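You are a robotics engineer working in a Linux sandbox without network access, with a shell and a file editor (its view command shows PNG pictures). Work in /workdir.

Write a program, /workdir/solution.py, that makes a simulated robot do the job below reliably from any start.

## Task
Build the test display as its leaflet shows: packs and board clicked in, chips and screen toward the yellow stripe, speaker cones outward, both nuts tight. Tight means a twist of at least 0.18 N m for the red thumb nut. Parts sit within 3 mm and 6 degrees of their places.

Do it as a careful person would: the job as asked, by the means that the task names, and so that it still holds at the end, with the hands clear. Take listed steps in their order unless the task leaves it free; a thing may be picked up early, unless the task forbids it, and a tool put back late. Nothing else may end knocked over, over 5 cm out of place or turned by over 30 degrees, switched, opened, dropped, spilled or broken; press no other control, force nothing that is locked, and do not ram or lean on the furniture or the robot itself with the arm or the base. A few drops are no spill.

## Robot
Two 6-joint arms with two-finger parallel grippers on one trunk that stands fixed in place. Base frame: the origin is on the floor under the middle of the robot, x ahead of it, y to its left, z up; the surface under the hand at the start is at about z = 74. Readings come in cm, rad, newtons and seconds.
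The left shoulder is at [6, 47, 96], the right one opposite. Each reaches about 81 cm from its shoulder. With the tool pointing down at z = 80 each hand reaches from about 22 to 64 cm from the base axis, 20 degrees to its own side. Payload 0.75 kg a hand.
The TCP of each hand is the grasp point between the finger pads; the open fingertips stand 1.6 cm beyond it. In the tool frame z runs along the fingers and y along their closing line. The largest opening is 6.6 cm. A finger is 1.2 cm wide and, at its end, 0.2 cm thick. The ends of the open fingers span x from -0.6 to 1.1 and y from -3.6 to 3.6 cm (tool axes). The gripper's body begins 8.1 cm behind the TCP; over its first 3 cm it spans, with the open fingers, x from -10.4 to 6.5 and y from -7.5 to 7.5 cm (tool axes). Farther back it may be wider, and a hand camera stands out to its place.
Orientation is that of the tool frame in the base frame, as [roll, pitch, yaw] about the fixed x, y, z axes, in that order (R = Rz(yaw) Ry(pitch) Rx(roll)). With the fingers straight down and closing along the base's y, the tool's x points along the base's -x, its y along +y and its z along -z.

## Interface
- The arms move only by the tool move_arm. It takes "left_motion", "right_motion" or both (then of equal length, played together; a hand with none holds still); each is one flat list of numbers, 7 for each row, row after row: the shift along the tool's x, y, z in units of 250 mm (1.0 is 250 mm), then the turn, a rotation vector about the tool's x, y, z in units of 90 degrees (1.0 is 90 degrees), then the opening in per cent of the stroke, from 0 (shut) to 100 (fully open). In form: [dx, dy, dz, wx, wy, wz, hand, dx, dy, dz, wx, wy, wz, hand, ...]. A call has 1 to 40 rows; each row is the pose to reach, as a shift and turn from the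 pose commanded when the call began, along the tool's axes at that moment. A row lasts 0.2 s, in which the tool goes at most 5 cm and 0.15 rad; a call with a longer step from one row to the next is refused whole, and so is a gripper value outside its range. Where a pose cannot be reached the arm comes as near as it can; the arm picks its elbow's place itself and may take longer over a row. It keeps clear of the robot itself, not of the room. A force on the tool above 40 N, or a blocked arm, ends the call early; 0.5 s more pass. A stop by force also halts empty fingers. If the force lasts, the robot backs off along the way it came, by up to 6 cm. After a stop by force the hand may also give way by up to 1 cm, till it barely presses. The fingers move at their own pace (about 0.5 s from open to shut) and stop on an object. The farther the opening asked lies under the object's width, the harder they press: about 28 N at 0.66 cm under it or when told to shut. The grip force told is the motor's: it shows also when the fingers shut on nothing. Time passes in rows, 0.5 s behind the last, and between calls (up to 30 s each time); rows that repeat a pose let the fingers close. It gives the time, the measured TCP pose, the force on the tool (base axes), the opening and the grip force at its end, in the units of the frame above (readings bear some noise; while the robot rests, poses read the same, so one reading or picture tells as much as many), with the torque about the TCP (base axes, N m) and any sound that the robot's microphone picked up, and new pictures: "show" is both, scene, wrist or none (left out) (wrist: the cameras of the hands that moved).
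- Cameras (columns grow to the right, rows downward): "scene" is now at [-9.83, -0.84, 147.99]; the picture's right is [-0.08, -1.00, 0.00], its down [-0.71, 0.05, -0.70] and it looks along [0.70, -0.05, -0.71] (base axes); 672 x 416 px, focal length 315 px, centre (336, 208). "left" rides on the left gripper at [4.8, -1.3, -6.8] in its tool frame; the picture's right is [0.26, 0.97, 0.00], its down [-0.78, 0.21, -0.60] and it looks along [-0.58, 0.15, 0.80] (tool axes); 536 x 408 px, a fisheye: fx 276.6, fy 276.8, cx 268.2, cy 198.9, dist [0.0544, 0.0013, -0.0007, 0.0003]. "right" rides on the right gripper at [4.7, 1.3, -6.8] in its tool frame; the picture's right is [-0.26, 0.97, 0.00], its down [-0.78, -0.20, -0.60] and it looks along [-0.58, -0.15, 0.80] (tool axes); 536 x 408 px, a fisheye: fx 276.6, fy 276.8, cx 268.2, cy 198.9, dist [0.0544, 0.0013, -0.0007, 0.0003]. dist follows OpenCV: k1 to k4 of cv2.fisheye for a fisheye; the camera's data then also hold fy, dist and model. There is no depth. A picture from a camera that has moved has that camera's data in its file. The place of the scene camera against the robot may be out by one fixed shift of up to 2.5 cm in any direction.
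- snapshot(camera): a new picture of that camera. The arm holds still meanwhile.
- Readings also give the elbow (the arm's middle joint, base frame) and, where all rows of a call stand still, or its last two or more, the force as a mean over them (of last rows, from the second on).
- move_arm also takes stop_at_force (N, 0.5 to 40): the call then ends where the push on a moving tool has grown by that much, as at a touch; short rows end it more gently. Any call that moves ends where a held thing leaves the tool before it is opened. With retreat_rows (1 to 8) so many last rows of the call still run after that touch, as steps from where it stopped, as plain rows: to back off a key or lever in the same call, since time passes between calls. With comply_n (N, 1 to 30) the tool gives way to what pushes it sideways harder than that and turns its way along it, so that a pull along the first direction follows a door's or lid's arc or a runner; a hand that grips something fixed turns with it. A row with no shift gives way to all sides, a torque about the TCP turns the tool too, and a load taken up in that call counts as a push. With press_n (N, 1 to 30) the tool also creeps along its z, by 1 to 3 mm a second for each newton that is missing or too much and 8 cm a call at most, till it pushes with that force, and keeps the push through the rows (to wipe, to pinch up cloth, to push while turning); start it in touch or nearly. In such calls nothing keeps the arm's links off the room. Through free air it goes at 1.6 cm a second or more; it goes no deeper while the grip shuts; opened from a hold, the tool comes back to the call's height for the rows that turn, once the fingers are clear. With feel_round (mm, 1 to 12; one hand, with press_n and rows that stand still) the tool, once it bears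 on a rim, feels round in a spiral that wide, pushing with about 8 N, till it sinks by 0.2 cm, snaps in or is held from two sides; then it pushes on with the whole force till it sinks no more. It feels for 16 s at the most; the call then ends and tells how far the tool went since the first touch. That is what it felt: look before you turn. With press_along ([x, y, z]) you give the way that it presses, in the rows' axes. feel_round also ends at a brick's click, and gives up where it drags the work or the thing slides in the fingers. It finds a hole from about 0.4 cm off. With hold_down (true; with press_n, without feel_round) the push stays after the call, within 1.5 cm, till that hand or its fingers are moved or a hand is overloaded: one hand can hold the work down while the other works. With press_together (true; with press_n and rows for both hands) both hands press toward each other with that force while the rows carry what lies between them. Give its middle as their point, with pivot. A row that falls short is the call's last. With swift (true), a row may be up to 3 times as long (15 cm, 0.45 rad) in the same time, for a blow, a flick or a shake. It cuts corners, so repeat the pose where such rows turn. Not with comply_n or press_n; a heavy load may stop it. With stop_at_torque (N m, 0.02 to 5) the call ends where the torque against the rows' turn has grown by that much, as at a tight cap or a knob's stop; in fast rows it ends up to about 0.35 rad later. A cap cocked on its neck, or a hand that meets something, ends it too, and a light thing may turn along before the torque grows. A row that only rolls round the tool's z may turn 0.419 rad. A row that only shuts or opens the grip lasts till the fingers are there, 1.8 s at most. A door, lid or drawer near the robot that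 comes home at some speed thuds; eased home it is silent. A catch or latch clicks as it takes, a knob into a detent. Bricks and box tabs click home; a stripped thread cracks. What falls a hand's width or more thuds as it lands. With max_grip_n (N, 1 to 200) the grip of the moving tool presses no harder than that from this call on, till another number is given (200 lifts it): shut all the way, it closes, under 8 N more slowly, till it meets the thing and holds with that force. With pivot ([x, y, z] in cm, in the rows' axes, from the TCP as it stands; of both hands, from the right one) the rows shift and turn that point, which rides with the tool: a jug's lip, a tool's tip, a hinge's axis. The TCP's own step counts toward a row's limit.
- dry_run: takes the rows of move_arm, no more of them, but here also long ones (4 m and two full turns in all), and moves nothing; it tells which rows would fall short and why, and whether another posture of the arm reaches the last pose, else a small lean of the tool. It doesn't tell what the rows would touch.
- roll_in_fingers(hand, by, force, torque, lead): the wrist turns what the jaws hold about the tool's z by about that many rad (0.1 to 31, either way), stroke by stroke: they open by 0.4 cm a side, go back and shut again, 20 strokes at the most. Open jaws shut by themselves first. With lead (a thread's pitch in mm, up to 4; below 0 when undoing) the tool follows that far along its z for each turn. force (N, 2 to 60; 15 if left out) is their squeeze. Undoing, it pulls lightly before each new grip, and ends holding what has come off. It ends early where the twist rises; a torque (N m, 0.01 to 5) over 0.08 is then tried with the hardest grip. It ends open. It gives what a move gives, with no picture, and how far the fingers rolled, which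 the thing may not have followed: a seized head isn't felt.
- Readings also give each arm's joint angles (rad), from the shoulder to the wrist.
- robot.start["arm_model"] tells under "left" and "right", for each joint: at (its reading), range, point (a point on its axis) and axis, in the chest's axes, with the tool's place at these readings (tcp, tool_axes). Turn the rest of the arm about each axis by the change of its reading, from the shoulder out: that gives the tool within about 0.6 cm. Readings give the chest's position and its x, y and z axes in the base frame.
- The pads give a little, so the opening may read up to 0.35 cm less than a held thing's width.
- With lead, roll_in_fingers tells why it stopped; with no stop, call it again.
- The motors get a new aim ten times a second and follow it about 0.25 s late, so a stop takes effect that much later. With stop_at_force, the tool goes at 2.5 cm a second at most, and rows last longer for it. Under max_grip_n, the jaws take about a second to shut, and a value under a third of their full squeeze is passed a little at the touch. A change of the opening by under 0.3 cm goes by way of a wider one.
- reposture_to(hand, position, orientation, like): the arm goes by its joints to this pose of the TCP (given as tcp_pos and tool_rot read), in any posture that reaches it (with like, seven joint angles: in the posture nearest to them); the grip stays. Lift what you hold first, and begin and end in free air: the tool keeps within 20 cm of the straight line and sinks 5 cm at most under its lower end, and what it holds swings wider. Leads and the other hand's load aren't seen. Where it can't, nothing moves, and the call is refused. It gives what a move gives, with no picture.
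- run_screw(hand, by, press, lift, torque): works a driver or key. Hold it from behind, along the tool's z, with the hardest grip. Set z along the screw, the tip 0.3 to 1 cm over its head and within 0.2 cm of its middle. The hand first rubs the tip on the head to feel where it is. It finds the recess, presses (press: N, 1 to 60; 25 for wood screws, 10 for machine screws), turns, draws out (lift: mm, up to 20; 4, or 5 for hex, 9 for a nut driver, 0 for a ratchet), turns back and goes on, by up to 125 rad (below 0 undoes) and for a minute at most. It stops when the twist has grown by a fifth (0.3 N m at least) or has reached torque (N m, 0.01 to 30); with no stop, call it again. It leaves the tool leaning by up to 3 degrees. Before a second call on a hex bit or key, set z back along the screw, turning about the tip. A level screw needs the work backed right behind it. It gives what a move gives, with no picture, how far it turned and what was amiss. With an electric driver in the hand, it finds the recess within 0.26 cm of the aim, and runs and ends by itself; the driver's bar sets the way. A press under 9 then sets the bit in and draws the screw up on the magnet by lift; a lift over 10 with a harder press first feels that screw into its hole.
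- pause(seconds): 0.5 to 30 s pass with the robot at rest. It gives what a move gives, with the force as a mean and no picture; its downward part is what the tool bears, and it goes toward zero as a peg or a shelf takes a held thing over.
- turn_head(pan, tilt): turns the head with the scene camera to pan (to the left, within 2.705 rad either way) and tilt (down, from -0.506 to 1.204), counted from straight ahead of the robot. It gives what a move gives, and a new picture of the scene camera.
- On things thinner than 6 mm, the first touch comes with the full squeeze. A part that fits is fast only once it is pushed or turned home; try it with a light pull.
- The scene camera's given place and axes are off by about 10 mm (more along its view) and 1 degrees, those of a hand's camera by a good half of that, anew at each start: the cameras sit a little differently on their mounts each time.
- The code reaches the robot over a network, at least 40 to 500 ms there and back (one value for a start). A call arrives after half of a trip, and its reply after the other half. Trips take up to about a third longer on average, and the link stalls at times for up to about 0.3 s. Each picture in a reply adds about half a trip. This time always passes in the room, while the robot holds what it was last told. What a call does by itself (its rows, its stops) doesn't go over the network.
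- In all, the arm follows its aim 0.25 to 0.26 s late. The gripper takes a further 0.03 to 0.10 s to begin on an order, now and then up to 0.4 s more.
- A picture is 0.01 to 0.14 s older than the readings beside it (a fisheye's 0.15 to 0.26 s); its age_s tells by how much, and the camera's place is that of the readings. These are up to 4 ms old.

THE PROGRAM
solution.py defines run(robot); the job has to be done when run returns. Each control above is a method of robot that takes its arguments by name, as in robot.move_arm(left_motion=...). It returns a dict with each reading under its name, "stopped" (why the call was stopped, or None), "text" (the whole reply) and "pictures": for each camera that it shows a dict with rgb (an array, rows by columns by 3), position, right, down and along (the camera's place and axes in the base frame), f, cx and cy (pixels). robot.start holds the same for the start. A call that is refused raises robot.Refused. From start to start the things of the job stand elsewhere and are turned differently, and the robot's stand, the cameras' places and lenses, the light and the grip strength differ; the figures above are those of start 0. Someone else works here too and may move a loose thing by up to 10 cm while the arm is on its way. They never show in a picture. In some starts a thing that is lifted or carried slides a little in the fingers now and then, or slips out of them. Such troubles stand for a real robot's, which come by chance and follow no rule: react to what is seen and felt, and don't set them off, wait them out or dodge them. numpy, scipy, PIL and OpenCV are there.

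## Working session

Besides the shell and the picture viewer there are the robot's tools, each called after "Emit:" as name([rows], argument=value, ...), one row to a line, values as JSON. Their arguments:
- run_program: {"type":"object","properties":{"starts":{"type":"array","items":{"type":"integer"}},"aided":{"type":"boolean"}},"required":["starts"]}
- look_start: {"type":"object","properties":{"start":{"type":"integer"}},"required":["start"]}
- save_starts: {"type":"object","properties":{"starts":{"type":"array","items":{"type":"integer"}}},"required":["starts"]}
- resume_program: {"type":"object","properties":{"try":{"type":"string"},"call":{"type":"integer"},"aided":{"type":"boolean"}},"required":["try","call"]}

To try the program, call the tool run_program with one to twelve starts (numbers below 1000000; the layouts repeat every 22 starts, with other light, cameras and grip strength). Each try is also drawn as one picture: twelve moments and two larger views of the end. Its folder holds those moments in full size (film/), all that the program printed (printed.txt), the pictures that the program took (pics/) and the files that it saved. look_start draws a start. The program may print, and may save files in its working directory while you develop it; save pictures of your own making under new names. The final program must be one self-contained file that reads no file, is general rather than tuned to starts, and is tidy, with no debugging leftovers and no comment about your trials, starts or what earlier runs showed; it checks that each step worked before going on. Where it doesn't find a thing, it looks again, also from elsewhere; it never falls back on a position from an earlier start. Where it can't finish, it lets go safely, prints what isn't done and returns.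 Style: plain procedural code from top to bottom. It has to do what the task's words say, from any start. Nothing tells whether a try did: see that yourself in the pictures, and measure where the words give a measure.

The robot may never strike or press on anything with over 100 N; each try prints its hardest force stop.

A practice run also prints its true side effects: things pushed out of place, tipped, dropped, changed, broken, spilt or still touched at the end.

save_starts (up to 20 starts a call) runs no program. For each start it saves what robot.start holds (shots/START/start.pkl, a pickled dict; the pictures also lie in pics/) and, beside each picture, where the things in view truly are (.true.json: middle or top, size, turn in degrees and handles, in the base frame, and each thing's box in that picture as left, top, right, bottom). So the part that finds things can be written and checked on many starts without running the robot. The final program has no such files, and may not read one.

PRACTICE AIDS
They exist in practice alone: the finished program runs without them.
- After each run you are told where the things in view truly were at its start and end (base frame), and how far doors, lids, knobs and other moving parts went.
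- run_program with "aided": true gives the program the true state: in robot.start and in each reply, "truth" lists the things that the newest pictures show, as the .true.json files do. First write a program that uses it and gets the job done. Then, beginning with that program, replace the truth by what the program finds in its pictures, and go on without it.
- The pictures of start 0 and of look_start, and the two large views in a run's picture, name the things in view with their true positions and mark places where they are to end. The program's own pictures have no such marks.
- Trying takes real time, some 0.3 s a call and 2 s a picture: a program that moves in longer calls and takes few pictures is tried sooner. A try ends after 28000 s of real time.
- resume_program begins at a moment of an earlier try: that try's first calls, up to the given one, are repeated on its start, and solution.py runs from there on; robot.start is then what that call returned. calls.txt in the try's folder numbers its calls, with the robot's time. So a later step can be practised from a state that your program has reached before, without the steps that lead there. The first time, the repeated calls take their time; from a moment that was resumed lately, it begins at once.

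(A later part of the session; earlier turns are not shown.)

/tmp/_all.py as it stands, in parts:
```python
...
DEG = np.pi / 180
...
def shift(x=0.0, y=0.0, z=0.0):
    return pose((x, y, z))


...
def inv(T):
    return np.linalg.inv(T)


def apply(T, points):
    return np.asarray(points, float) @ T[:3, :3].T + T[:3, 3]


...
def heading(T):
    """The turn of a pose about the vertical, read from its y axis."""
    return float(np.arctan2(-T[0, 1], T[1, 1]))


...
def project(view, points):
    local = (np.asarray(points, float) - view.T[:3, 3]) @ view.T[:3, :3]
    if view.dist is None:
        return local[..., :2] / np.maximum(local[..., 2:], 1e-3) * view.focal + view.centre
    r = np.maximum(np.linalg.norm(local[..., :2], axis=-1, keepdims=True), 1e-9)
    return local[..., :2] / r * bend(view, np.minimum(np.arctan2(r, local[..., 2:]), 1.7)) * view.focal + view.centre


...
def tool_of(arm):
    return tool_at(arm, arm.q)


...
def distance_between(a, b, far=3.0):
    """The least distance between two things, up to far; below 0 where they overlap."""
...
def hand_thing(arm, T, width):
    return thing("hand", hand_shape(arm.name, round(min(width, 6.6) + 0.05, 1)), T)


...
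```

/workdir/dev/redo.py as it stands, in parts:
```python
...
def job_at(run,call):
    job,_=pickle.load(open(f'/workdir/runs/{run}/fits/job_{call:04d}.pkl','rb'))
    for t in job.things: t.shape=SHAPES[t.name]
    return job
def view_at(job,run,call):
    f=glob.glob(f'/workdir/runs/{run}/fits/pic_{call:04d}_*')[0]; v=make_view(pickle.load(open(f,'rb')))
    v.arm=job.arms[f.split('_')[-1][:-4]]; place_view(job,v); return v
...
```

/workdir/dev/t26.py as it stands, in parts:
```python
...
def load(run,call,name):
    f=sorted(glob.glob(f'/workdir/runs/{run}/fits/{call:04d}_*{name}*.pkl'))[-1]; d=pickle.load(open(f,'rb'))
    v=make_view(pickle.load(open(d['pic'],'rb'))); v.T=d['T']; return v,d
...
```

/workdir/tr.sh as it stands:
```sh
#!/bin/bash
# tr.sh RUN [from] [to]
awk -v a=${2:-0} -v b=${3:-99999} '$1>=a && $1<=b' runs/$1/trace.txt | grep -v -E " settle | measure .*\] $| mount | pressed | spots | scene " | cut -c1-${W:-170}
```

```bash
cd /workdir
for s in 27 29 30 37; do echo "=== $s"; grep -n "plan\|MOVE\|TROUBLE\|set down\|CHECKPOINT\|STOPPED\|FIND\|loose\|SCREW\|RELEASED" runs/017_start$s/trace.txt | awk '/CHECKPOINT lid/{p=1} p' | cut -c1-200; done
```

```text
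=== 27
458:406 830s CHECKPOINT lid real 1412 cpu 54 rss ['191944']
459:406 830s plan nut 12.38 [('right', 0, 2.5, 0.0, 0.0), ('left', 0, 2.5, 0.0, 0)]
460:406 830s MOVE front left nut nut right 0 False
477:425 869s set down [-2.83 -2.79 7.98] [0.80 -0.50 -0.87]
478:426 874s TROUBLE the nut does not stand
479:427 879s FIND AGAIN base
488:436 896s set down [-2.73 -0.55 7.29] [0.17 -0.67 -0.62]
489:437 900s TROUBLE the nut does not stand
490:438 906s FIND AGAIN base
499:447 923s set down [-4.63 -2.15 7.48] [0.93 -0.89 -0.33]
500:447 923s TROUBLE the nut does not stand
508:455 942s set down [-3.77 -2.80 7.58] [0.79 -0.85 -1.03]
509:457 946s FIND AGAIN nut
510:466 964s loose nut 0.95 23.52 [30.5 -3.93 74.7] 0.22 -174.18
511:466 964s plan nut 4.74 [('left', 0, 2.5, 0.0, 0)]
512:466 964s MOVE front left nut nut left 0 True
537:490 1018s RELEASED True [-0.41 -0.61 -1.07 0.33 -0.55 -0.03] base [41.0 -0.24] -0.12
538:490 1018s SCREW left 76 0.00
569:540 1224s STOPPED stopped in row 7 (left hand): the torque grew by the amount asked; the commanded pose is now the measured one
584:555 1241s RELEASED True [-0.51 -1.14 0.71 0.70 -0.48 0.16] base [41.1 -0.21] -0.26
585:555 1241s CHECKPOINT front left nut real 2018 cpu 71 rss ['191944']
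=== 29
496:440 883s CHECKPOINT lid real 1526 cpu 71 rss ['190608']
497:440 883s plan nut 14.20 [('right', -7, 2.5, 0.0, 0.0), ('left', 0, 2.5, 0.0, 0)]
498:440 883s plan nut 15.01 [('right', -21, 2.5, 0.0, 0.0), ('left', 0, 2.5, 0.0, 0)]
499:440 883s MOVE front left nut nut right -7 False
514:457 920s set down [4.25 -1.65 6.07] [0.99 -0.47 -0.83]
515:458 924s TROUBLE the nut does not stand
516:459 929s FIND AGAIN base
528:471 962s set down [3.60 0.36 5.81] [0.91 -0.31 -0.90]
529:472 967s TROUBLE the nut does not stand
530:473 972s FIND AGAIN base
542:485 1005s set down [2.68 0.63 6.96] [0.77 -0.53 -0.90]
543:485 1005s TROUBLE the nut does not stand
551:493 1025s set down [-0.67 -0.39 0.11] [-0.19 -0.09 0.10]
552:495 1029s FIND AGAIN nut
553:504 1046s loose nut 0.93 23.47 [41.7 -17.0 75.3] 2.48 -149.50
554:504 1046s plan nut 15.05 [('right', -21, 2.5, 0.0, 0.0), ('left', 0, 2.5, 0.0, 0)]
555:504 1046s plan nut 12.44 [('right', 0, 2.5, 0.0, 0.0), ('left', 0, 2.5, 0.0, 0)]
556:504 1046s MOVE front left nut nut right 0 False
571:521 1084s set down [0.46 -1.04 -2.19] [-0.12 -0.05 -0.23]
576:525 1087s RELEASED True [0.78 -0.79 -2.03 0.00 0.14 0.04] base [41.7 0.29] 0.46
577:525 1087s plan nut 13.94 [('right', -21, 2.5, 0.0, 0.0), ('left', 0, 2.5, 0.0, 0)]
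578:525 1087s plan nut 5.44 [('left', 0, 2.5, 0.0, 0)]
579:525 1087s MOVE front left nut nut left 0 True
604:549 1136s RELEASED True [-0.67 -0.60 -0.93 0.02 0.31 0.05] base [41.7 0.37] 0.31
605:549 1136s SCREW left 76 0.00
634:598 1343s STOPPED stopped in row 3 (left hand): the torque grew by the amount asked; the commanded pose is now the measured one
652:616 1361s RELEASED True [-0.50 -0.92 0.79 0.28 -0.50 -0.00] base [41.7 0.37] 0.29
653:616 1361s CHECKPOINT front left nut real 2227 cpu 90 rss ['190608']
654:616 1361s plan nut 5.48 [('right', 0, 2.5, 0.0, 0)]
655:616 1361s MOVE back right nut nut right 0 True
662:625 1380s TROUBLE the nut slipped out
663:627 1386s FIND AGAIN nut
664:635 1397s loose nut 0.86 23.58 [35.6 -16.3 75.2] 3.03 -154.67
665:635 1397s plan nut 4.86 [('right', 0, 2.5, 0.0, 0)]
666:635 1397s MOVE back right nut nut right 0 True
692:658 1442s RELEASED True [-0.59 -0.12 -0.87 0.08 0.38 -0.06] base [41.7 0.35] 0.65
693:658 1442s SCREW right 76 0.00
727:711 1634s STOPPED stopped in row 3 (right hand): the torque grew by the amount asked; the commanded pose is now the measured one
745:729 1652s RELEASED True [0.19 -0.49 1.32 0.20 0.26 1.41] base [41.6 0.26] -0.77
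746:729 1652s CHECKPOINT back right nut real 2672 cpu 99 rss ['190608']
=== 30
491:431 824s CHECKPOINT lid real 1424 cpu 54 rss ['190596']
492:431 824s plan nut 11.91 [('right', 0, 2.5, 0.0, 0.0), ('left', 0, 2.5, 0.0, 0)]
493:431 824s plan nut 12.08 [('right', 14, 2.5, 0.2, 0.0), ('left', 0, 2.5, 0.0, 0)]
494:431 824s MOVE front left nut nut right 0 False
509:448 859s set down [3.38 -3.00 6.32] [0.76 -0.90 -1.20]
510:449 864s TROUBLE the nut does not stand
511:450 870s FIND AGAIN base
520:459 886s set down [3.28 -1.06 7.40] [0.74 -0.46 -0.75]
521:460 891s TROUBLE the nut does not stand
522:461 895s FIND AGAIN base
532:471 913s set down [2.94 -0.66 7.55] [0.65 -0.43 -0.61]
533:471 913s TROUBLE the nut does not stand
541:479 933s set down [-0.76 0.31 -2.23] [-0.05 0.10 0.16]
542:481 936s FIND AGAIN nut
543:490 953s loose nut 1.01 23.41 [49.9 -15.1 75.2] 3.39 -32.92
544:490 953s plan nut 12.08 [('right', 14, 2.5, 0.2, 0.0), ('left', 0, 2.5, 0.0, 0)]
545:490 953s plan nut 11.56 [('right', 0, 2.5, 0.0, 0.0), ('left', 0, 2.5, 0.0, 0)]
546:490 953s MOVE front left nut nut right 0 False
562:507 987s set down [3.62 1.61 5.89] [0.78 -0.49 -0.99]
563:508 991s TROUBLE the nut does not stand
564:509 993s STOPPED stopped in row 7 (right hand): the force on the tool passed its limit at 40 N (the readings are from after the stop) (hand on the other arm); the commanded pose is now the measure
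565:509 993s TROUBLE the right arm was stopped: stopped in row 7 (right hand): the force on the tool passed its limit at 40 N (the readings are from after the stop) (hand on the other arm); the comman
573:517 1010s set down [0.04 -0.48 -1.33] [0.26 0.10 0.30]
574:519 1013s FIND AGAIN nut
575:528 1030s loose nut 1.02 23.47 [50.0 -15.1 75.2] 1.17 80.67
576:528 1030s plan nut 12.08 [('right', 14, 2.5, 0.2, 0.0), ('left', 0, 2.5, 0.0, 0)]
577:528 1030s plan nut 11.59 [('right', 0, 2.5, 0.0, 0.0), ('left', 0, 2.5, 0.0, 0)]
578:528 1030s MOVE front left nut nut right 0 False
594:545 1063s set down [2.00 0.30 4.16] [0.37 -0.59 -0.73]
599:549 1067s RELEASED True [1.12 1.75 -0.85 -0.59 0.32 -0.08] base [41.0 0.79] -0.05
600:549 1067s plan nut 12.08 [('right', 14, 2.5, 0.2, 0.0), ('left', 0, 2.5, 0.0, 0)]
601:549 1067s plan nut 4.18 [('left', 0, 2.5, 0.0, 0)]
602:549 1067s MOVE front left nut nut left 0 True
627:572 1111s RELEASED True [-0.14 -0.98 -1.18 0.05 0.63 0.16] base [41.0 0.81] -0.23
628:572 1111s SCREW left 76 0.00
657:618 1312s STOPPED stopped in row 37 (left hand): the torque grew by the amount asked; the commanded pose is now the measured one
674:635 1336s RELEASED True [-0.31 -1.25 1.07 1.02 -0.43 -0.19] base [41.0 0.84] -0.06
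675:635 1336s CHECKPOINT front left nut real 2200 cpu 80 rss ['190596']
676:635 1336s plan nut 7.38 [('right', 0, 2.5, 0.0, 0)]
677:635 1336s MOVE back right nut nut right 0 True
706:662 1384s RELEASED True [-0.06 -0.45 -1.00 -0.44 -0.64 -0.25] base [40.9 0.87] 0.01
707:662 1384s SCREW right 76 0.00
741:716 1591s STOPPED stopped in row 3 (right hand): the torque grew by the amount asked; the commanded pose is now the measured one
759:734 1609s RELEASED True [0.12 -0.71 1.49 0.74 0.81 -0.13] base [41.0 0.88] 0.14
760:734 1609s CHECKPOINT back right nut real 2623 cpu 86 rss ['190596']
=== 37
515:469 969s CHECKPOINT lid real 1616 cpu 73 rss ['192372']
516:469 969s plan nut 14.27 [('right', -7, 2.5, 0.0, 0.0), ('left', 0, 2.5, 0.0, 0)]
517:469 969s plan nut 12.55 [('right', 0, 2.5, 0.0, 0.0), ('left', 0, 2.5, 0.0, 0)]
518:469 969s MOVE front left nut nut right 0 False
532:485 1000s set down [-4.01 -1.83 6.94] [0.97 -0.64 -1.04]
533:486 1005s TROUBLE the nut does not stand
534:487 1007s STOPPED stopped in row 6 (left hand): the force on the tool passed its limit at 40 N (the readings are from after the stop); the commanded pose is now the measured one
535:487 1007s TROUBLE the right arm was stopped: stopped in row 6 (left hand): the force on the tool passed its limit at 40 N (the readings are from after the stop); the commanded pose is now the meas
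544:496 1024s set down [0.24 -0.77 -0.54] [0.14 0.08 0.47]
545:498 1028s FIND AGAIN nut
546:507 1046s loose nut 0.97 23.49 [42.3 -17.9 75.2] 2.88 61.09
547:507 1046s plan nut 14.28 [('right', -7, 2.5, 0.0, 0.0), ('left', 0, 2.5, 0.0, 0)]
548:507 1046s plan nut 12.17 [('right', 0, 2.5, 0.0, 0.0), ('left', 0, 2.5, 0.0, 0)]
549:507 1046s MOVE front left nut nut right 0 False
564:523 1079s set down [3.02 -3.47 7.96] [1.05 -0.73 -1.12]
565:524 1084s TROUBLE the nut does not stand
566:525 1089s FIND AGAIN base
575:534 1106s set down [3.17 -3.67 7.38] [0.86 -1.01 -0.87]
576:535 1111s TROUBLE the nut does not stand
577:536 1116s FIND AGAIN base
586:545 1133s set down [1.27 -4.05 7.80] [0.60 -0.79 -0.89]
587:545 1133s TROUBLE the nut does not stand
595:553 1153s set down [1.12 -0.25 -0.80] [0.24 -0.13 -0.11]
596:555 1157s FIND AGAIN nut
597:564 1174s loose nut 0.98 23.49 [42.3 -17.9 75.2] 2.28 -57.00
598:564 1174s plan nut 14.23 [('right', -7, 2.5, 0.0, 0.0), ('left', 0, 2.5, 0.0, 0)]
599:564 1174s plan nut 11.61 [('right', 0, 2.5, 0.0, 0.0), ('left', 0, 2.5, 0.0, 0)]
600:564 1174s MOVE front left nut nut right 0 False
615:580 1212s set down [2.72 0.88 6.00] [0.55 -0.61 -1.25]
616:581 1216s TROUBLE the nut does not stand
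617:582 1222s FIND AGAIN base
627:592 1241s set down [1.72 0.31 3.66] [0.31 -0.42 -0.68]
632:596 1245s RELEASED True [1.22 -0.38 -1.61 -0.18 0.12 0.11] base [41.0 -0.16] -0.26
633:596 1245s plan nut 14.27 [('right', -7, 2.5, 0.0, 0.0), ('left', 0, 2.5, 0.0, 0)]
634:596 1245s plan nut 4.17 [('left', 0, 2.5, 0.0, 0)]
635:596 1245s MOVE front left nut nut left 0 True
661:620 1292s RELEASED True [-0.05 -0.89 -1.06 0.18 0.82 0.03] base [40.9 -0.12] -0.17
662:620 1292s SCREW left 76 0.00
692:669 1508s STOPPED stopped in row 7 (left hand): the torque grew by the amount asked; the commanded pose is now the measured one
705:682 1523s RELEASED True [-0.30 -1.45 0.05 0.94 -0.09 0.04] base [40.9 -0.11] -0.24
706:682 1523s CHECKPOINT front left nut real 2470 cpu 102 rss ['192372']
707:682 1523s plan nut 4.72 [('right', 0, 2.5, 0.0, 0)]
708:682 1523s MOVE back right nut nut right 0 True
736:708 1575s RELEASED True [-0.55 -0.44 -1.17 -0.46 -0.44 -0.13] base [40.9 -0.09] 0.06
737:708 1575s SCREW right 76 0.00
763:752 1767s STOPPED stopped in row 35 (right hand): the torque grew by the amount asked; the commanded pose is now the measured one
789:778 1802s RELEASED True [-0.43 -0.46 0.63 0.46 0.10 -0.10] base [41.0 -0.12] 0.17
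790:778 1802s CHECKPOINT back right nut real 2856 cpu 107 rss ['192372']
```

```bash
cd /workdir && ./tr.sh 017_start27 406 427 | cut -c1-170; ls runs/017_start27/pics | sed -n '1,3p'; ls runs/017_start27/fits | grep "pic_04[12]"; awk '/^#(423|424|425) /{p=1} /^#(426) /{p=0} p' runs/017_start27/log.txt | grep "^#\|right_" | cut -c1-200
```

```text
406 830s measure base left 0.50 31 [-0.72 -0.13 0.48 0.01 0.03 0.10] UNSEEN
406 830s RELEASED True [-0.53 0.36 0.27 0.26 0.41 -0.14] base [41.0 -0.29] -0.25
406 830s CHECKPOINT lid real 1412 cpu 54 rss ['191944']
406 830s plan nut 12.38 [('right', 0, 2.5, 0.0, 0.0), ('left', 0, 2.5, 0.0, 0)]
406 830s MOVE front left nut nut right 0 False
417 854s gripped 2.31 [-0.78 0.30 -1.54 0.00 0.22 -0.30]
418 856s lifted 2.31
423 865s hover 0 [-1.03 -1.16 0.75] grip [-0.45 0.00 0.78 0.02 0.25 -0.00]
425 869s set down [-2.83 -2.79 7.98] [0.80 -0.50 -0.87]
426 874s TROUBLE the nut does not stand
427 879s FIND AGAIN base
000_left.json
000_left.png
000_right.json
pic_0411_right.pkl
pic_0422_left.pkl
pic_0423_right.pkl
pic_0429_left.pkl
#423 snapshot {'camera': 'right'} rows=[]
#424 move_arm {} rows=[2]
right_tcp_pos: [29.68, -3.28, 76.89]
right_tool_rot: [3.124, 0.031, -1.761]
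right_ft_force: [0.3, 2.6, 6.0]
right_torque: [-0.28, -0.28, -0.03]
right_gripper_width: 2.31
right_grip_force: 32.4
right_joint angles: [1.063, 0.744, 0.0, 1.438, 0.033, 0.937, -0.337]
right_elbow: [18.0, -25.4, 114.09]
#425 move_arm {} rows=[7]
right_tcp_pos: [29.87, -3.14, 76.81]
right_tool_rot: [3.131, 0.039, -1.773]
right_ft_force: [-5.1, -5.4, 18.0]
right_torque: [-0.46, -1.26, -0.36]
right_gripper_width: 2.31
right_grip_force: 32.0
right_joint angles: [1.063, 0.745, 0.0, 1.438, 0.028, 0.925, -0.323]
right_elbow: [18.0, -25.4, 114.02]
```

```bash
cd /workdir && cat fv.py | head -40; sed -n 1,126p src/c_parts.py
```

```text
#!/usr/bin/env python3
"""fv.py RUN cols scale crop(0|px) sel...   sel = call number or glob on the fit's name; -n no marks"""
import sys,glob,pickle,cv2,numpy as np,os
args=[a for a in sys.argv[1:] if a!='-n']; marks='-n' not in sys.argv
run,cols,scale,crop=args[0],int(args[1]),float(args[2]),int(args[3]); ims=[]
for sel in args[4:]:
    if ':' in sel: run,sel=sel.split(':')
    d0=sorted(glob.glob(f'/workdir/runs/{run}*'))[0] if not os.path.isdir(f'/workdir/runs/{run}') else f'/workdir/runs/{run}'
    if sel[0]=='p': files=sorted(glob.glob(f'{d0}/fits/pic_{int(sel[1:]):04d}_*'))
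    else:
        n,_,k=sel.partition('_'); files=sorted(glob.glob(f'{d0}/fits/{int(n):04d}_*{k}*.pkl' if n.isdigit() else f'{d0}/fits/[0-9]*{sel}*.pkl'))
        if n.isdigit(): files=files[-1:]
    for f in files:
        d=pickle.load(open(f,'rb')); p=d if 'rgb' in d else pickle.load(open(d['pic'],'rb'))
        im=cv2.resize((255*(p['rgb']/255)**.75).astype(np.uint8)[...,::-1],None,fx=scale,fy=scale,interpolation=cv2.INTER_CUBIC if scale>=1 else cv2.INTER_AREA)
        if marks:
            for px,q in zip(d.get('px',[]),d.get('q',[])): cv2.circle(im,tuple(int(x) for x in np.rint(((px+.5)*scale-.5)*16)),int(16*.4*min(scale,2.2)),(0,255,0) if q>.4 else (255,0,255),-1,cv2.LINE_AA,4)
        if crop: im=cv2.getRectSubPix(im,(crop,crop),tuple(float(round(x*scale)) for x in d.get('centre',(268,150))))
        if p.get('dist') is not None: im=cv2.rotate(im,cv2.ROTATE_180)
        l=os.path.basename(d0)[4:].replace('start','s')+' '+os.path.basename(f)[:-4]+(' %.2f %d'%(d['score'],d['count']) if 'score' in d else '')
        cv2.putText(im,l,(4,14),0,.45,(0,0,0),3); cv2.putText(im,l,(4,14),0,.45,(0,255,255),1); ims.append(im)
h=max(i.shape[0] for i in ims); w=max(i.shape[1] for i in ims)
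ims=[cv2.copyMakeBorder(i,0,h-i.shape[0],0,w-i.shape[1],0) for i in ims]
while len(ims)%cols: ims.append(ims[0]*0)
cv2.imwrite('/workdir/v/m.png',np.vstack([np.hstack(ims[i:i+cols]) for i in range(0,len(ims),cols)])); print(len(ims),'tiles')


# ----------------------------------------------------------------------------------------------
# The kit. Each frame has its origin under the middle, x toward the back and y along the length
# ----------------------------------------------------------------------------------------------
GREY, DARK, SLATE, GLASS, BLACK = (172, 172, 178), (70, 70, 72), (55, 55, 58), (50, 50, 50), (22, 22, 24)
WHITE, CREAM, ALU, STEEL = (225, 222, 205), (225, 218, 198), (190, 190, 188), (150, 150, 150)
YELLOW, GOLD, ORANGE, RED = (225, 190, 50), (230, 190, 110), (200, 130, 30), (205, 45, 40)
GREEN, TEAL, BLUE, NAVY, SKY = (40, 95, 45), (30, 140, 145), (40, 90, 200), (20, 60, 110), (150, 185, 215)
TABLE_TOP = 74.0
RODS = [(a * 3.0, b * 6.8) for a in (1, -1) for b in (1, -1)]
ROD_TOP, PLAIN_ROD_TOP = 11.5, 10.7  # the rods at the front left and the back right are threaded and taller
NUT_LEVEL, THREAD, PITCH = 10.12, 0.57, 0.095  # a tight nut's height, its way down the thread, and that of one turn


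def base_shape():
    pockets = [(both(1.03, x), both(1.03, y)) for x, y in RODS] + [(both(1.03, 1.1), both(1.93, y)) for y in both(2.6)]
    solids = [box(both(5), both(8.8), (0, 1.2), DARK), box((-4.78, -4.17), both(5.43), (1.7, 1.71), YELLOW),
              box(both(0.11, -1.4), both(3), (1.7, 2.33), DARK)]
    solids += pocketed(both(4.9), both(8.7), (1.2, 1.696), pockets, DARK)
    solids += pocketed(both(4.9), both(8.7), (1.696, 1.7), pockets, GREY)
    solids += frame(both(0.4, -1.4), both(3.32), both(0.11, -1.4), both(3), (1.7, 2.38), WHITE)
    solids += [box(both(0.3, 1.1), both(0.25, y + k), (1.2, 1.25), GOLD) for y in both(2.6) for k in (-1, 0, 1)]
    rods = [(x, y, ROD_TOP if x * y < 0 else PLAIN_ROD_TOP) for x, y in RODS]
    solids += [disc(x, y, [(0.23, 1.2), (0.23, top - 0.2), (0.12, top)], STEEL) for x, y, top in rods]
    return shape(solids, [(both(5), both(8.8), (0, 1.7)), (both(0.4, -1.4), both(3.3), (1.7, 2.4))]
                 + [(both(0.22, x), both(0.22, y), (1.7, top)) for x, y, top in rods])


def pack_shape():
    cuts = [(a, b, z) for a, b in ((0, 0.15), (0.15, 0), (0.045, 0.045)) for z in (0.9, 6.45)]
    cuts += [(0.045, 0.15, 6.555), (0.15, 0.045, 6.555), (0.15, 0.15, 6.6)]
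    body = solid([(sx * (1 - a), sy * (1.89 - b), z) for sx in (-1, 1) for sy in (-1, 1) for a, b, z in cuts], BLUE)
    return shape([body, box(both(1), both(1.9), (0, 0.9), SLATE), box(both(1.01), both(1.3), (3.03, 5.07), WHITE)])


def board_shape():
    return shape([box(both(0.06), both(4.2), (0.65, 6.4), GREEN), box(both(0.06), both(2.95), (0, 0.65), GOLD),
                  box((-0.3, 0), both(1.2), (2.7, 5), SLATE), box((-0.3, 0), (-3.17, -2.19), (3.68, 4.66), SLATE)])


def post_shape():
    corners = [box((a * 0.32, a * 0.99), (b * 0.32, b * 0.99), (0, 8.5), ALU) for a in (-1, 1) for b in (-1, 1)]
    return shape(corners + [box(both(0.52), both(0.52), (0, 8.5), ALU), disc(0, 0, [(0.26, -0.005), (0.26, 8.505)], DARK)])


def speaker_shape():
    return shape([box(both(0.26), both(2.45), (0, 7.9), RED), face_disc(0, 4.45, 1.76, (-0.29, 0), SLATE),
                  face_disc(0, 4.45, 0.98, (0, 0.93), ALU)],
                 [(both(0.27), both(2.45), (0, 7.9)), ((0, 0.93), both(1), both(1, 4.45))])


def wall_shape():
    return shape([box(both(0.26), both(6.23), (0, 7.9), TEAL)]
                 + [box(both(0.27), both(0.15, k * 0.697), (1.8, 6.2), SLATE) for k in range(-6, 7)])


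def screen_shape():
    return shape([box(both(0.28), both(6.25), (0, 7.9), GLASS), box((-0.285, -0.28), both(5.56), (0.6, 7.55), NAVY, False),
                  box((-0.29, -0.28), both(2.08), (0.15, 0.55), GREY), box((0.28, 0.285), both(5.63), (0.4, 7.56), CREAM),
                  box((0.28, 0.29), both(1.46), (0.5, 2.57), ORANGE)])


def lid_shape():
    solids = [box(both(4.2), both(8), (0, 0.42), YELLOW), box(both(0.65), both(3.75), (1.9, 2.35), YELLOW)]
    solids += [box(both(0.65), (s * 2.65, s * 3.75), (0.42, 1.9), YELLOW) for s in (-1, 1)]
    solids += [disc(x, y, [(0.27, -0.005), (0.27, 0.425)], (120, 95, 30)) for x, y in RODS]
    return shape(solids, [(both(4.2), both(8), (0, 0.42)), (both(0.65), both(3.75), (0.42, 2.4))])


def nut_shape():
    return shape([disc(0, 0, [(1.31, 0.45), (1.31, 1.5)], RED, 24), disc(0, 0, [(0.5, 0), (0.5, 0.45)], RED),
                  disc(0, 0, [(0.28, -0.005), (0.28, 1.505)], (60, 20, 20))],
                 [(both(a), both(b), (0, 1.5)) for a, b in ((1.28, 0.45), (0.45, 1.28), (0.98, 0.98))])


def rack_shape():
    slots = [(both(w, x), both(half, y), (0.6, 1.4)) for x, y, w, half in (
        (-10.5, 0, 0.6, 6.6), (-3.5, 0, 0.45, 3.3), (3.5, 4.1, 0.6, 2.8), (3.5, -4.1, 0.6, 2.8), (10.5, 0, 0.6, 6.6))]
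    return shape([rounded(both(13), both(7.8), 0.6, (0, 0.6), CREAM)] + [box(*s, CREAM) for s in slots],
                 [(both(13), both(7.8), (0, 0.6))] + slots)


def tray_shape():
    rims = [s for y in both(3.6) for s in frame(both(1.3, -2.5), both(2.2, y), both(1.05, -2.5), both(1.95, y), (0.6, 1.1), CREAM)]
    return shape([rounded(both(13), both(7), 0.6, (0, 0.6), CREAM)] + rims,
                 [(both(13), both(7), (0, 0.6))] + [np.c_[s.points.min(0), s.points.max(0)] for s in rims])


def finger_solid(side, width, levels):
    return solid([(x, side * (width / 2 + y), z) for xs, ys, z in levels for x in xs for y in ys], BLACK)


SHAPES = {"base": base_shape(), "pack": pack_shape(), "board": board_shape(), "post": post_shape(),
          "speaker": speaker_shape(), "wall": wall_shape(), "screen": screen_shape(), "lid": lid_shape(),
          "nut": nut_shape(), "rack": rack_shape(), "tray": tray_shape()}
# what the rack and the tray hold, and where
STOCK = {"rack": [("screen", -10.5, 0), ("board", -3.5, 0), ("speaker", 3.5, 4.1), ("speaker", 3.5, -4.1), ("wall", 10.5, 0)],
         "tray": [("post", x, y) for x in (5, 10.5) for y in (3.5, -3.5)]}
STOCK_LEVEL, LID_LEVEL = 0.6, 1.5
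DECK = ((-20, 18), both(70), (70, 83.3))  # the robot's own, on which the arms stand
TABLE = shape([box((0, 90), both(90), (70, TABLE_TOP), SKY, False), box(*DECK, DARK, False)])
ROBOT = shape([box(*DECK, DARK)], [DECK] + [(both(9, 6), both(9, y), (83, 100)) for y in both(47)])
FINGER_TIP = [((-0.13, 0.88), (0, 0.14), 1.56), ((-1.41, 1.59), (0.35, 1.72), -2)]
FINGER_ROOT = [FINGER_TIP[1], ((-2.6, 2.2), (0.5, 3.2), -5.5), ((-2.4, 2.2), (0.5, 3.2), -8.1)]
FINGER_BULGE = [((1, 1.6), (0.35, 1.7), -1.8), ((1, 3.2), (0.5, 2.8), -4.3), ((1, 3.2), (0.5, 3.2), -6),
                ((1, 2.5), (0.5, 3.2), -8.1)]
PAD = np.array([0.33, 0.0, 1.0])


@functools.cache
def finger_shapes(width):
    """The fingers' tips, whose outline is known well, and the rest of them."""
    tips = shape([finger_solid(s, width, FINGER_TIP) for s in (-1, 1)])
    tips.edges = tips.edges[np.maximum(tips.edges[:, 2], tips.edges[:, 5]) > 0]
    return tips, shape([finger_solid(s, width, levels) for s in (-1, 1) for levels in (FINGER_ROOT, FINGER_BULGE)])


@functools.cache
def hand_shape(hand, width):
    tips, roots = finger_shapes(width)
    body = [box(both(3.2), both(7.5), (-11.5, -8.1), BLACK), box((-10.4, 0), both(3), (-14, -9.3), BLACK),
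            box((3.3, 6.5), both(1.5, SIDE[hand] * 1.3), (-10, -6), BLACK), box((-4, 4.5), both(4), (-24, -11), BLACK)]
    whole = shape(tips.solids + roots.solids + body)
    whole.outline = np.vstack([edge_points(tips.solids, 0.3), edge_points(roots.solids + body, 0.8)])
    return whole
```

```bash
cd /workdir && python3 fv.py -n 017_start27 2 1.4 0 p422 p423 017_start30:p445 017_start37:p482; ls runs/017_start30/fits | grep "pic_04[45]"; ls runs/017_start37/fits | grep "pic_048"
```

```text
4 tiles
pic_0445_left.pkl
pic_0446_right.pkl
pic_0452_left.pkl
pic_0456_left.pkl
pic_0457_right.pkl
pic_0482_left.pkl
pic_0483_right.pkl
```

View /workdir/v/m.png

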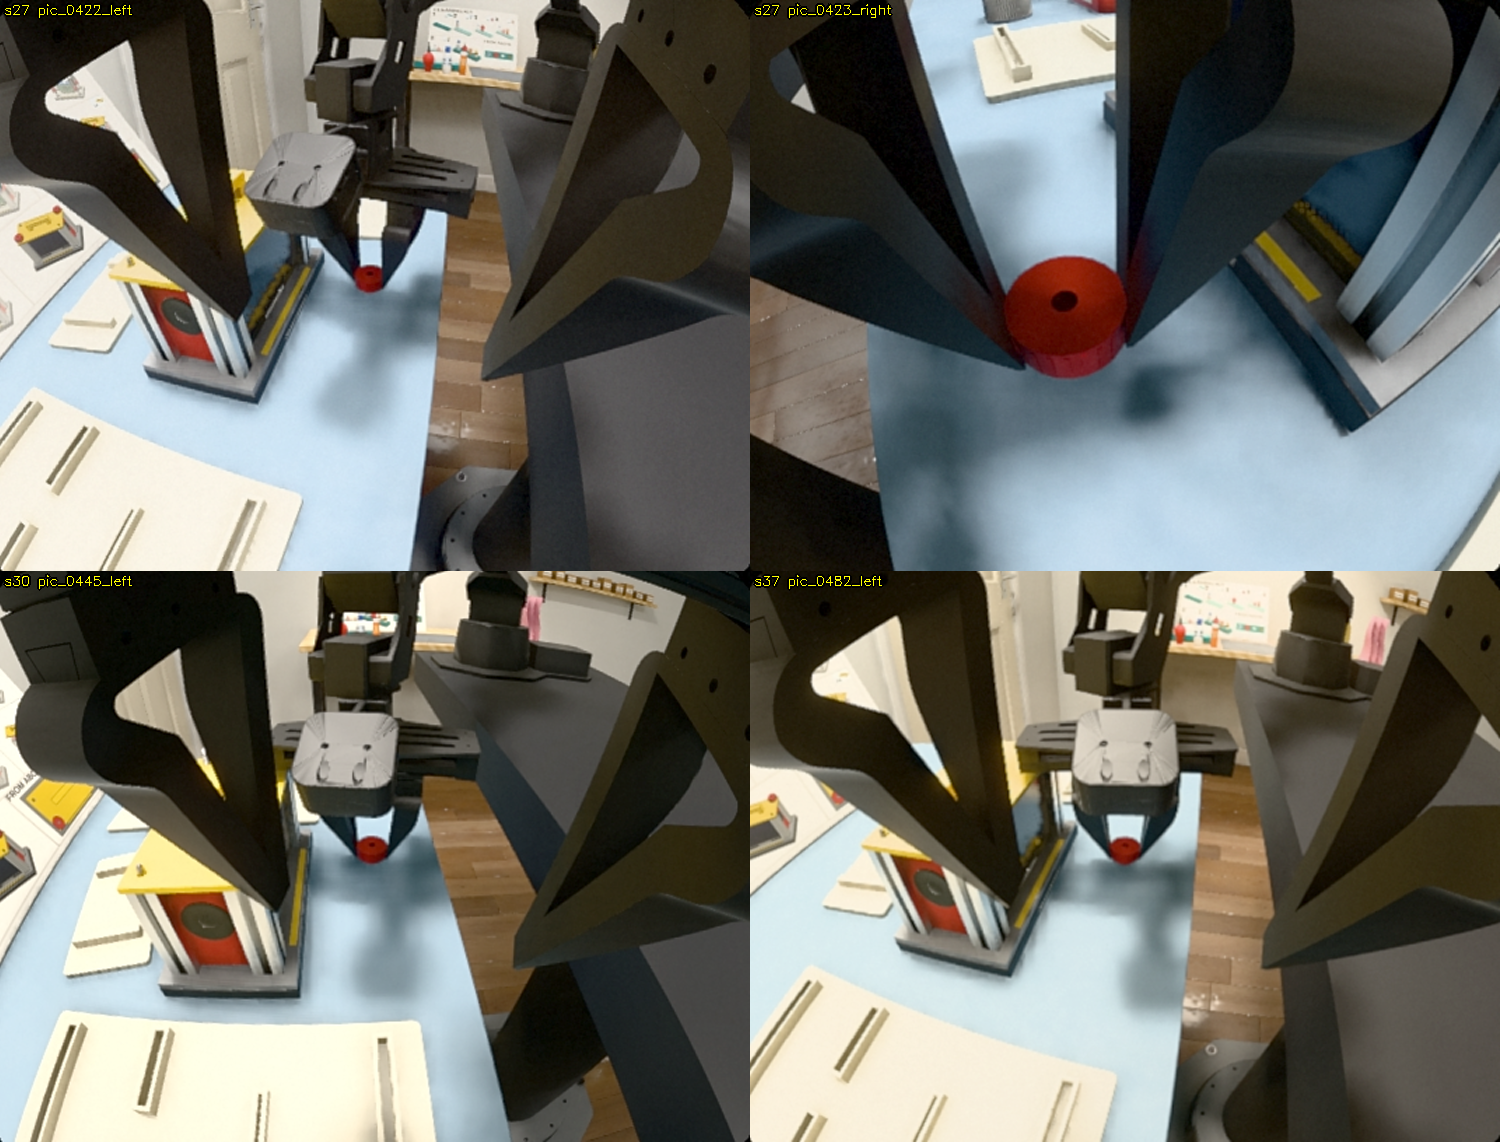

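```bash
cd /workdir && cat dev/redo.py; cat > /tmp/t1.py <<'EOF'
exec(open('/workdir/dev/redo.py').read())
for run,n in (('017_start27',423),('017_start30',446),('017_start37',483),('017_start29',455)):
    try: job=job_at(run,n)
    except Exception as e: print(run,e); continue
    arm=job.arms['right']; T=tool_of(arm); B=inv(job.base.T)
    nut=arm.held; print(run,'nut',(B@nut.T)[:3,3],'tcp',(B@T)[:3,3],'yaw',heading(B@T)/DEG, 'grip',arm.grip[:3,3])
    for dz in (0,-0.7,-1.5):
        h=hand_thing(arm,shift(z=dz)@T,2.5)
        print('  ',dz,[(t.name,round(distance_between(h,t),2)) for t in job.things if t is not nut and distance_between(h,t)<1.5])
    lid=job.seated['lid']
    P=apply(inv(shift(z=-.7)@T)@lid.T,[(-4.2,y,.42) for y in (-8,-6,-4,-2,0,2)]); print(P)
EOF
python3 /tmp/t1.py
```

```text
exec(open('/workdir/dev/lib.py').read())
import sys,re
def show(*a): pass
LOG=[]
def trace(*a): LOG.append(a)
def job_at(run,call):
    job,_=pickle.load(open(f'/workdir/runs/{run}/fits/job_{call:04d}.pkl','rb'))
    for t in job.things: t.shape=SHAPES[t.name]
    return job
def view_at(job,run,call):
    f=glob.glob(f'/workdir/runs/{run}/fits/pic_{call:04d}_*')[0]; v=make_view(pickle.load(open(f,'rb')))
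    v.arm=job.arms[f.split('_')[-1][:-4]]; place_view(job,v); return v
def lines(run): return open(f'/workdir/runs/{run}/trace.txt').read().splitlines()
017_start27 nut [-10.64  -3.93   1.66] tcp [-10.62  -3.76   3.46] yaw 80.28188864832235 grip [0.17 0.   1.8 ]
   0 [('base', np.float64(0.87)), ('lid', np.float64(1.42))]
   -0.7 [('base', np.float64(0.28)), ('screen', np.float64(1.27)), ('speaker', np.float64(1.27)), ('post', np.float64(1.16)), ('lid', np.float64(0.74))]
   -1.5 [('base', np.float64(0.28)), ('screen', np.float64(0.47)), ('speaker', np.float64(1.03)), ('post', np.float64(0.36)), ('lid', np.float64(-0.06))]
[[ 3.05 -7.05 -7.36]
 [ 1.08 -6.72 -7.35]
 [-0.89 -6.38 -7.34]
 [-2.86 -6.04 -7.33]
 [-4.83 -5.7  -7.32]
 [-6.8  -5.37 -7.31]]
017_start30 nut [-10.52  -4.27   1.45] tcp [-10.46  -3.99   3.28] yaw 80.03982228367504 grip [0.28 0.   1.83]
   0 [('base', np.float64(0.66)), ('lid', 1.23)]
   -0.7 [('base', np.float64(0.06)), ('screen', np.float64(1.05)), ('speaker', np.float64(1.06)), ('post', np.float64(0.95)), ('lid', 0.53)]
   -1.5 [('base', np.float64(0.06)), ('screen', np.float64(0.25)), ('speaker', np.float64(0.81)), ('post', np.float64(0.16)), ('lid', np.float64(-0.27))]
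[[ 2.9  -6.84 -7.55]
 [ 0.93 -6.49 -7.56]
 [-1.04 -6.15 -7.56]
 [-3.01 -5.8  -7.57]
 [-4.98 -5.46 -7.57]
 [-6.95 -5.11 -7.58]]
017_start37 nut [-10.66  -4.25   1.62] tcp [-10.75  -3.75   3.46] yaw 100.26730620504368 grip [0.52 0.   1.84]
   0 [('base', np.float64(0.89)), ('lid', np.float64(1.38))]
   -0.7 [('base', np.float64(0.88)), ('screen', np.float64(1.25)), ('speaker', np.float64(1.24)), ('post', np.float64(1.14)), ('lid', np.float64(0.73))]
   -1.5 [('base', np.float64(0.88)), ('screen', np.float64(0.45)), ('speaker', np.float64(0.97)), ('post', np.float64(0.35)), ('lid', -0.07)]
[[ -8.94 -16.81  -7.31]
 [ -6.97 -16.45  -7.32]
 [ -5.   -16.1   -7.33]
 [ -3.03 -15.74  -7.34]
 [ -1.06 -15.38  -7.35]
 [  0.9  -15.03  -7.36]]
017_start29 [Errno 2] No such file or directory: '/workdir/runs/017_start29/fits/job_0455.pkl'
```

```bash
cd /workdir && grep -n "loose" runs/017_start*/trace.txt | cut -c1-150; tail -5 runs/017_start27/trace.txt; ls runs/017_start27/fits | grep pic_ | sed -n '12,22p'
```

```text
runs/017_start27/trace.txt:21:36 88s loose pack 0.61 71.72 [46.2 -23.7 78.1] 1.97 11.85
runs/017_start27/trace.txt:22:36 88s loose pack 0.52 74.73 [41.4 -16.3 77.8] 1.56 -174.24
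runs/017_start27/trace.txt:23:36 88s loose nut 1.04 23.49 [34.4 -17.3 75.3] 7.45 -143.88
runs/017_start27/trace.txt:24:36 88s loose nut 0.84 18.54 [42.3 -24.6 75.3] 46.67 46.95
runs/017_start27/trace.txt:510:466 964s loose nut 0.95 23.52 [30.5 -3.93 74.7] 0.22 -174.18
runs/017_start28/trace.txt:21:36 87s loose pack 0.55 74.70 [52.6 -13.2 77.7] 4.49 169.12
runs/017_start28/trace.txt:22:36 87s loose pack 0.54 66.14 [48.9 -18.1 77.6] 4.50 -1.60
runs/017_start28/trace.txt:23:36 87s loose nut 1.01 23.42 [44.1 -16.7 75.3] 4.05 49.22
runs/017_start28/trace.txt:24:36 87s loose nut 0.95 23.31 [41.6 -11.2 75.2] 6.15 -179.59
runs/017_start29/trace.txt:21:36 84s loose pack 0.68 103.59 [33.3 -25.2 75.5] 92.44 -142.61
runs/017_start29/trace.txt:22:36 84s loose pack 0.52 79.28 [41.8 -21.8 77.8] 2.19 -177.09
runs/017_start29/trace.txt:23:36 84s loose nut 1.03 23.44 [30.4 -19.8 75.2] 2.10 25.64
runs/017_start29/trace.txt:24:36 84s loose nut 1.02 23.53 [35.7 -16.5 75.3] 2.72 18.33
runs/017_start29/trace.txt:553:504 1046s loose nut 0.93 23.47 [41.7 -17.0 75.3] 2.48 -149.50
runs/017_start29/trace.txt:664:635 1397s loose nut 0.86 23.58 [35.6 -16.3 75.2] 3.03 -154.67
runs/017_start30/trace.txt:21:36 83s loose pack 0.66 64.55 [43.0 -15.7 77.7] 2.08 -1.63
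runs/017_start30/trace.txt:22:36 83s loose pack 0.56 65.76 [49.2 -13.2 77.9] 3.97 -20.24
runs/017_start30/trace.txt:23:36 83s loose nut 1.05 21.26 [38.9 -21.5 75.3] 0.76 56.16
runs/017_start30/trace.txt:24:36 83s loose nut 0.94 19.51 [47.2 -18.6 75.5] 28.67 75.72
runs/017_start30/trace.txt:543:490 953s loose nut 1.01 23.41 [49.9 -15.1 75.2] 3.39 -32.92
runs/017_start30/trace.txt:575:528 1030s loose nut 1.02 23.47 [50.0 -15.1 75.2] 1.17 80.67
runs/017_start31/trace.txt:21:36 83s loose pack 0.23 70.63 [40.5 -18.5 77.7] 6.92 162.25
runs/017_start31/trace.txt:22:36 83s loose nut 0.97 23.42 [30.0 -20.9 75.2] 4.80 -22.08
runs/017_start31/trace.txt:23:36 83s loose nut 0.93 23.40 [29.6 -25.7 75.2] 0.72 133.24
runs/017_start31/trace.txt:24:44 107s loose pack 0.23 83.58 [33.0 -16.7 77.9] 5.54 75.82
runs/017_start31/trace.txt:25:52 125s loose pack 0.36 61.41 [33.0 -16.7 77.5] 2.51 -105.68
runs/017_start31/trace.txt:26:52 125s loose pack 0.31 65.60 [40.6 -18.5 77.6] 5.69 -16.41
runs/017_start32/trace.txt:21:36 87s loose pack 0.63 71.79 [49.1 -25.8 77.7] 1.18 -5.46
runs/017_start32/trace.txt:22:36 87s loose pack 0.67 50.29 [41.4 -26.5 77.8] 0.86 -133.10
runs/017_start32/trace.txt:23:36 87s loose nut 1.04 22.33 [44.9 -17.9 75.2] 4.21 167.52
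runs/017_start32/trace.txt:24:36 87s loose nut 1.07 16.81 [53.0 -23.8 75.3] 3.61 -62.07
runs/017_start34/trace.txt:21:36 89s loose pack 0.72 101.83 [32.0 -18.1 75.6] 90.34 -178.85
runs/017_start34/trace.txt:22:36 89s loose pack 0.65 70.82 [39.5 -14.7 77.9] 4.07 -3.67
runs/017_start34/trace.txt:23:36 89s loose nut 1.00 19.14 [32.5 -14.2 75.3] 6.13 60.80
runs/017_start34/trace.txt:24:36 89s loose nut 0.92 21.09 [30.0 -25.1 75.2] 55.10 -84.58
runs/017_start37/trace.txt:21:36 89s loose pack 0.48 101.45 [43.6 -20.5 75.5] 88.75 -54.92
runs/017_start37/trace.txt:22:36 89s loose pack 0.38 66.56 [38.8 -24.7 77.7] 5.88 -179.16
runs/017_start37/trace.txt:23:36 89s loose nut 1.02 23.40 [31.5 -24.8 75.3] 6.79 128.49
runs/017_start37/trace.txt:24:36 89s loose nut 1.01 23.42 [31.4 -17.9 75.2] 1.15 -173.02
runs/017_start37/trace.txt:132:148 341s loose pack 0.37 67.10 [41.9 -18.7 77.6] 6.50 -15.46
runs/017_start37/trace.txt:546:507 1046s loose nut 0.97 23.49 [42.3 -17.9 75.2] 2.88 61.09
runs/017_start37/trace.txt:597:564 1174s loose nut 0.98 23.49 [42.3 -17.9 75.2] 2.28 -57.00
runs/017_start39/trace.txt:21:36 86s loose pack 0.82 104.61 [50.7 -33.3 77.5] 49.03 -1.80
runs/017_start39/trace.txt:22:36 86s loose pack 0.78 104.72 [51.3 -25.4 77.8] 36.08 14.55
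runs/017_start39/trace.txt:23:36 86s loose nut 1.08 23.37 [40.8 -28.4 75.3] 0.95 104.81
runs/017_start39/trace.txt:24:36 86s loose nut 1.07 23.48 [40.4 -23.9 75.3] 2.48 -18.80
runs/017_start40/trace.txt:21:36 86s loose pack 0.68 97.42 [29.5 -32.8 76.2] 74.34 -134.44
runs/017_start40/trace.txt:22:36 86s loose pack 0.60 59.77 [31.2 -36.7 77.7] 2.20 -7.19
runs/017_start40/trace.txt:23:36 86s loose nut 1.05 23.48 [27.4 -28.6 75.3] 3.76 26.06
runs/017_start40/trace.txt:24:36 86s loose nut 1.07 20.24 [26.8 -35.7 75.4] 2.78 -114.87
runs/017_start42/trace.txt:21:36 96s loose pack 0.57 70.40 [37.9 -28.5 77.6] 2.33 7.23
runs/017_start42/trace.txt:22:36 96s loose pack 0.63 56.47 [31.1 -28.1 77.8] 1.87 -154.85
runs/017_start42/trace.txt:23:36 96s loose nut 1.00 23.49 [33.4 -22.5 75.3] 4.18 78.36
runs/017_start42/trace.txt:24:36 96s loose nut 0.94 16.05 [41.2 -25.8 75.2] 4.87 -114.02
554 1241s measure nut right 0.00 0 [0.00 0.00 0.00 0.00 0.00 0.00] UNSEEN
555 1241s measure base left 0.54 249 [-0.23 -0.13 0.54 -0.02 0.21 -0.15] 
555 1241s measure nut left 0.82 88 [0.02 -0.98 0.91 1.30 -1.11 0.09] 
555 1241s RELEASED True [-0.51 -1.14 0.71 0.70 -0.48 0.16] base [41.1 -0.21] -0.26
555 1241s CHECKPOINT front left nut real 2018 cpu 71 rss ['191944']
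pic_0027_left.pkl
pic_0030_right.pkl
pic_0032_right.pkl
pic_0034_right.pkl
pic_0036_right.pkl
pic_0038_right.pkl
pic_0040_right.pkl
pic_0051_left.pkl
pic_0052_right.pkl
pic_0063_left.pkl
pic_0064_right.pkl
```

```bash
cd /workdir && cat > /tmp/t2.py <<'EOF'
exec(open('/workdir/dev/redo.py').read())
ims=[]
for run,P in (('017_start27',(42.3,-24.6,75.3)),('017_start30',(47.2,-18.6,75.5)),('017_start34',(30,-25.1,75.2))):
    for n in (30,32,34,36):
        job=job_at(run,n); v=view_at(job,run,n); c=project(v,np.array(P))
        im=cv2.getRectSubPix((255*(v.rgb/255)**.7).astype(np.uint8)[...,::-1].copy(),(90,90),tuple(map(float,c)))
        ims.append(cv2.rotate(cv2.resize(im,None,fx=4,fy=4,interpolation=cv2.INTER_CUBIC),cv2.ROTATE_180))
cv2.imwrite('v/m.png',np.vstack([np.hstack(ims[i:i+4]) for i in (0,4,8)]))
import json
for s in (5,8,12):
    for x in json.load(open(glob.glob(f'shots/{s}/**/*scene*.true.json',recursive=True)[0]))['things']:
        if 'nut' in x['name'] and 'red' in x['name']: print(s,x)
EOF
python3 /tmp/t2.py
```

```text
5 {'name': 'red thumb nut', 'centre': [34.0, -16.5, 75.3], 'size': [2.6, 2.6, 1.5], 'yaw': 97.0, 'tilt': 0, 'foot_top_z': [74.6, 76.1], 'box': [424, 265, 434, 275]}
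5 {'name': 'red thumb nut', 'centre': [41.8, -23.8, 75.7], 'size': [2.6, 2.6, 1.5], 'yaw': -152.0, 'tilt': 47, 'foot_top_z': [73.9, 77.4], 'box': [447, 245, 457, 254]}
8 {'name': 'red thumb nut', 'centre': [46.8, -19.0, 75.6], 'size': [2.6, 2.6, 1.5], 'yaw': -60.0, 'tilt': 29, 'foot_top_z': [74.1, 77.1], 'box': [361, 194, 370, 203]}
8 {'name': 'red thumb nut', 'centre': [38.5, -21.8, 75.3], 'size': [2.6, 2.6, 1.5], 'yaw': 89.0, 'tilt': 0, 'foot_top_z': [74.6, 76.1], 'box': [378, 217, 389, 228]}
12 {'name': 'red thumb nut', 'centre': [31.9, -15.1, 75.3], 'size': [2.6, 2.6, 1.5], 'yaw': 85.0, 'tilt': 0, 'foot_top_z': [74.6, 76.1], 'box': [429, 189, 441, 201]}
12 {'name': 'red thumb nut', 'centre': [29.4, -26.0, 75.1], 'size': [2.6, 2.6, 1.5], 'yaw': 50.0, 'tilt': 49, 'foot_top_z': [73.3, 76.9], 'box': [476, 204, 486, 216]}
```

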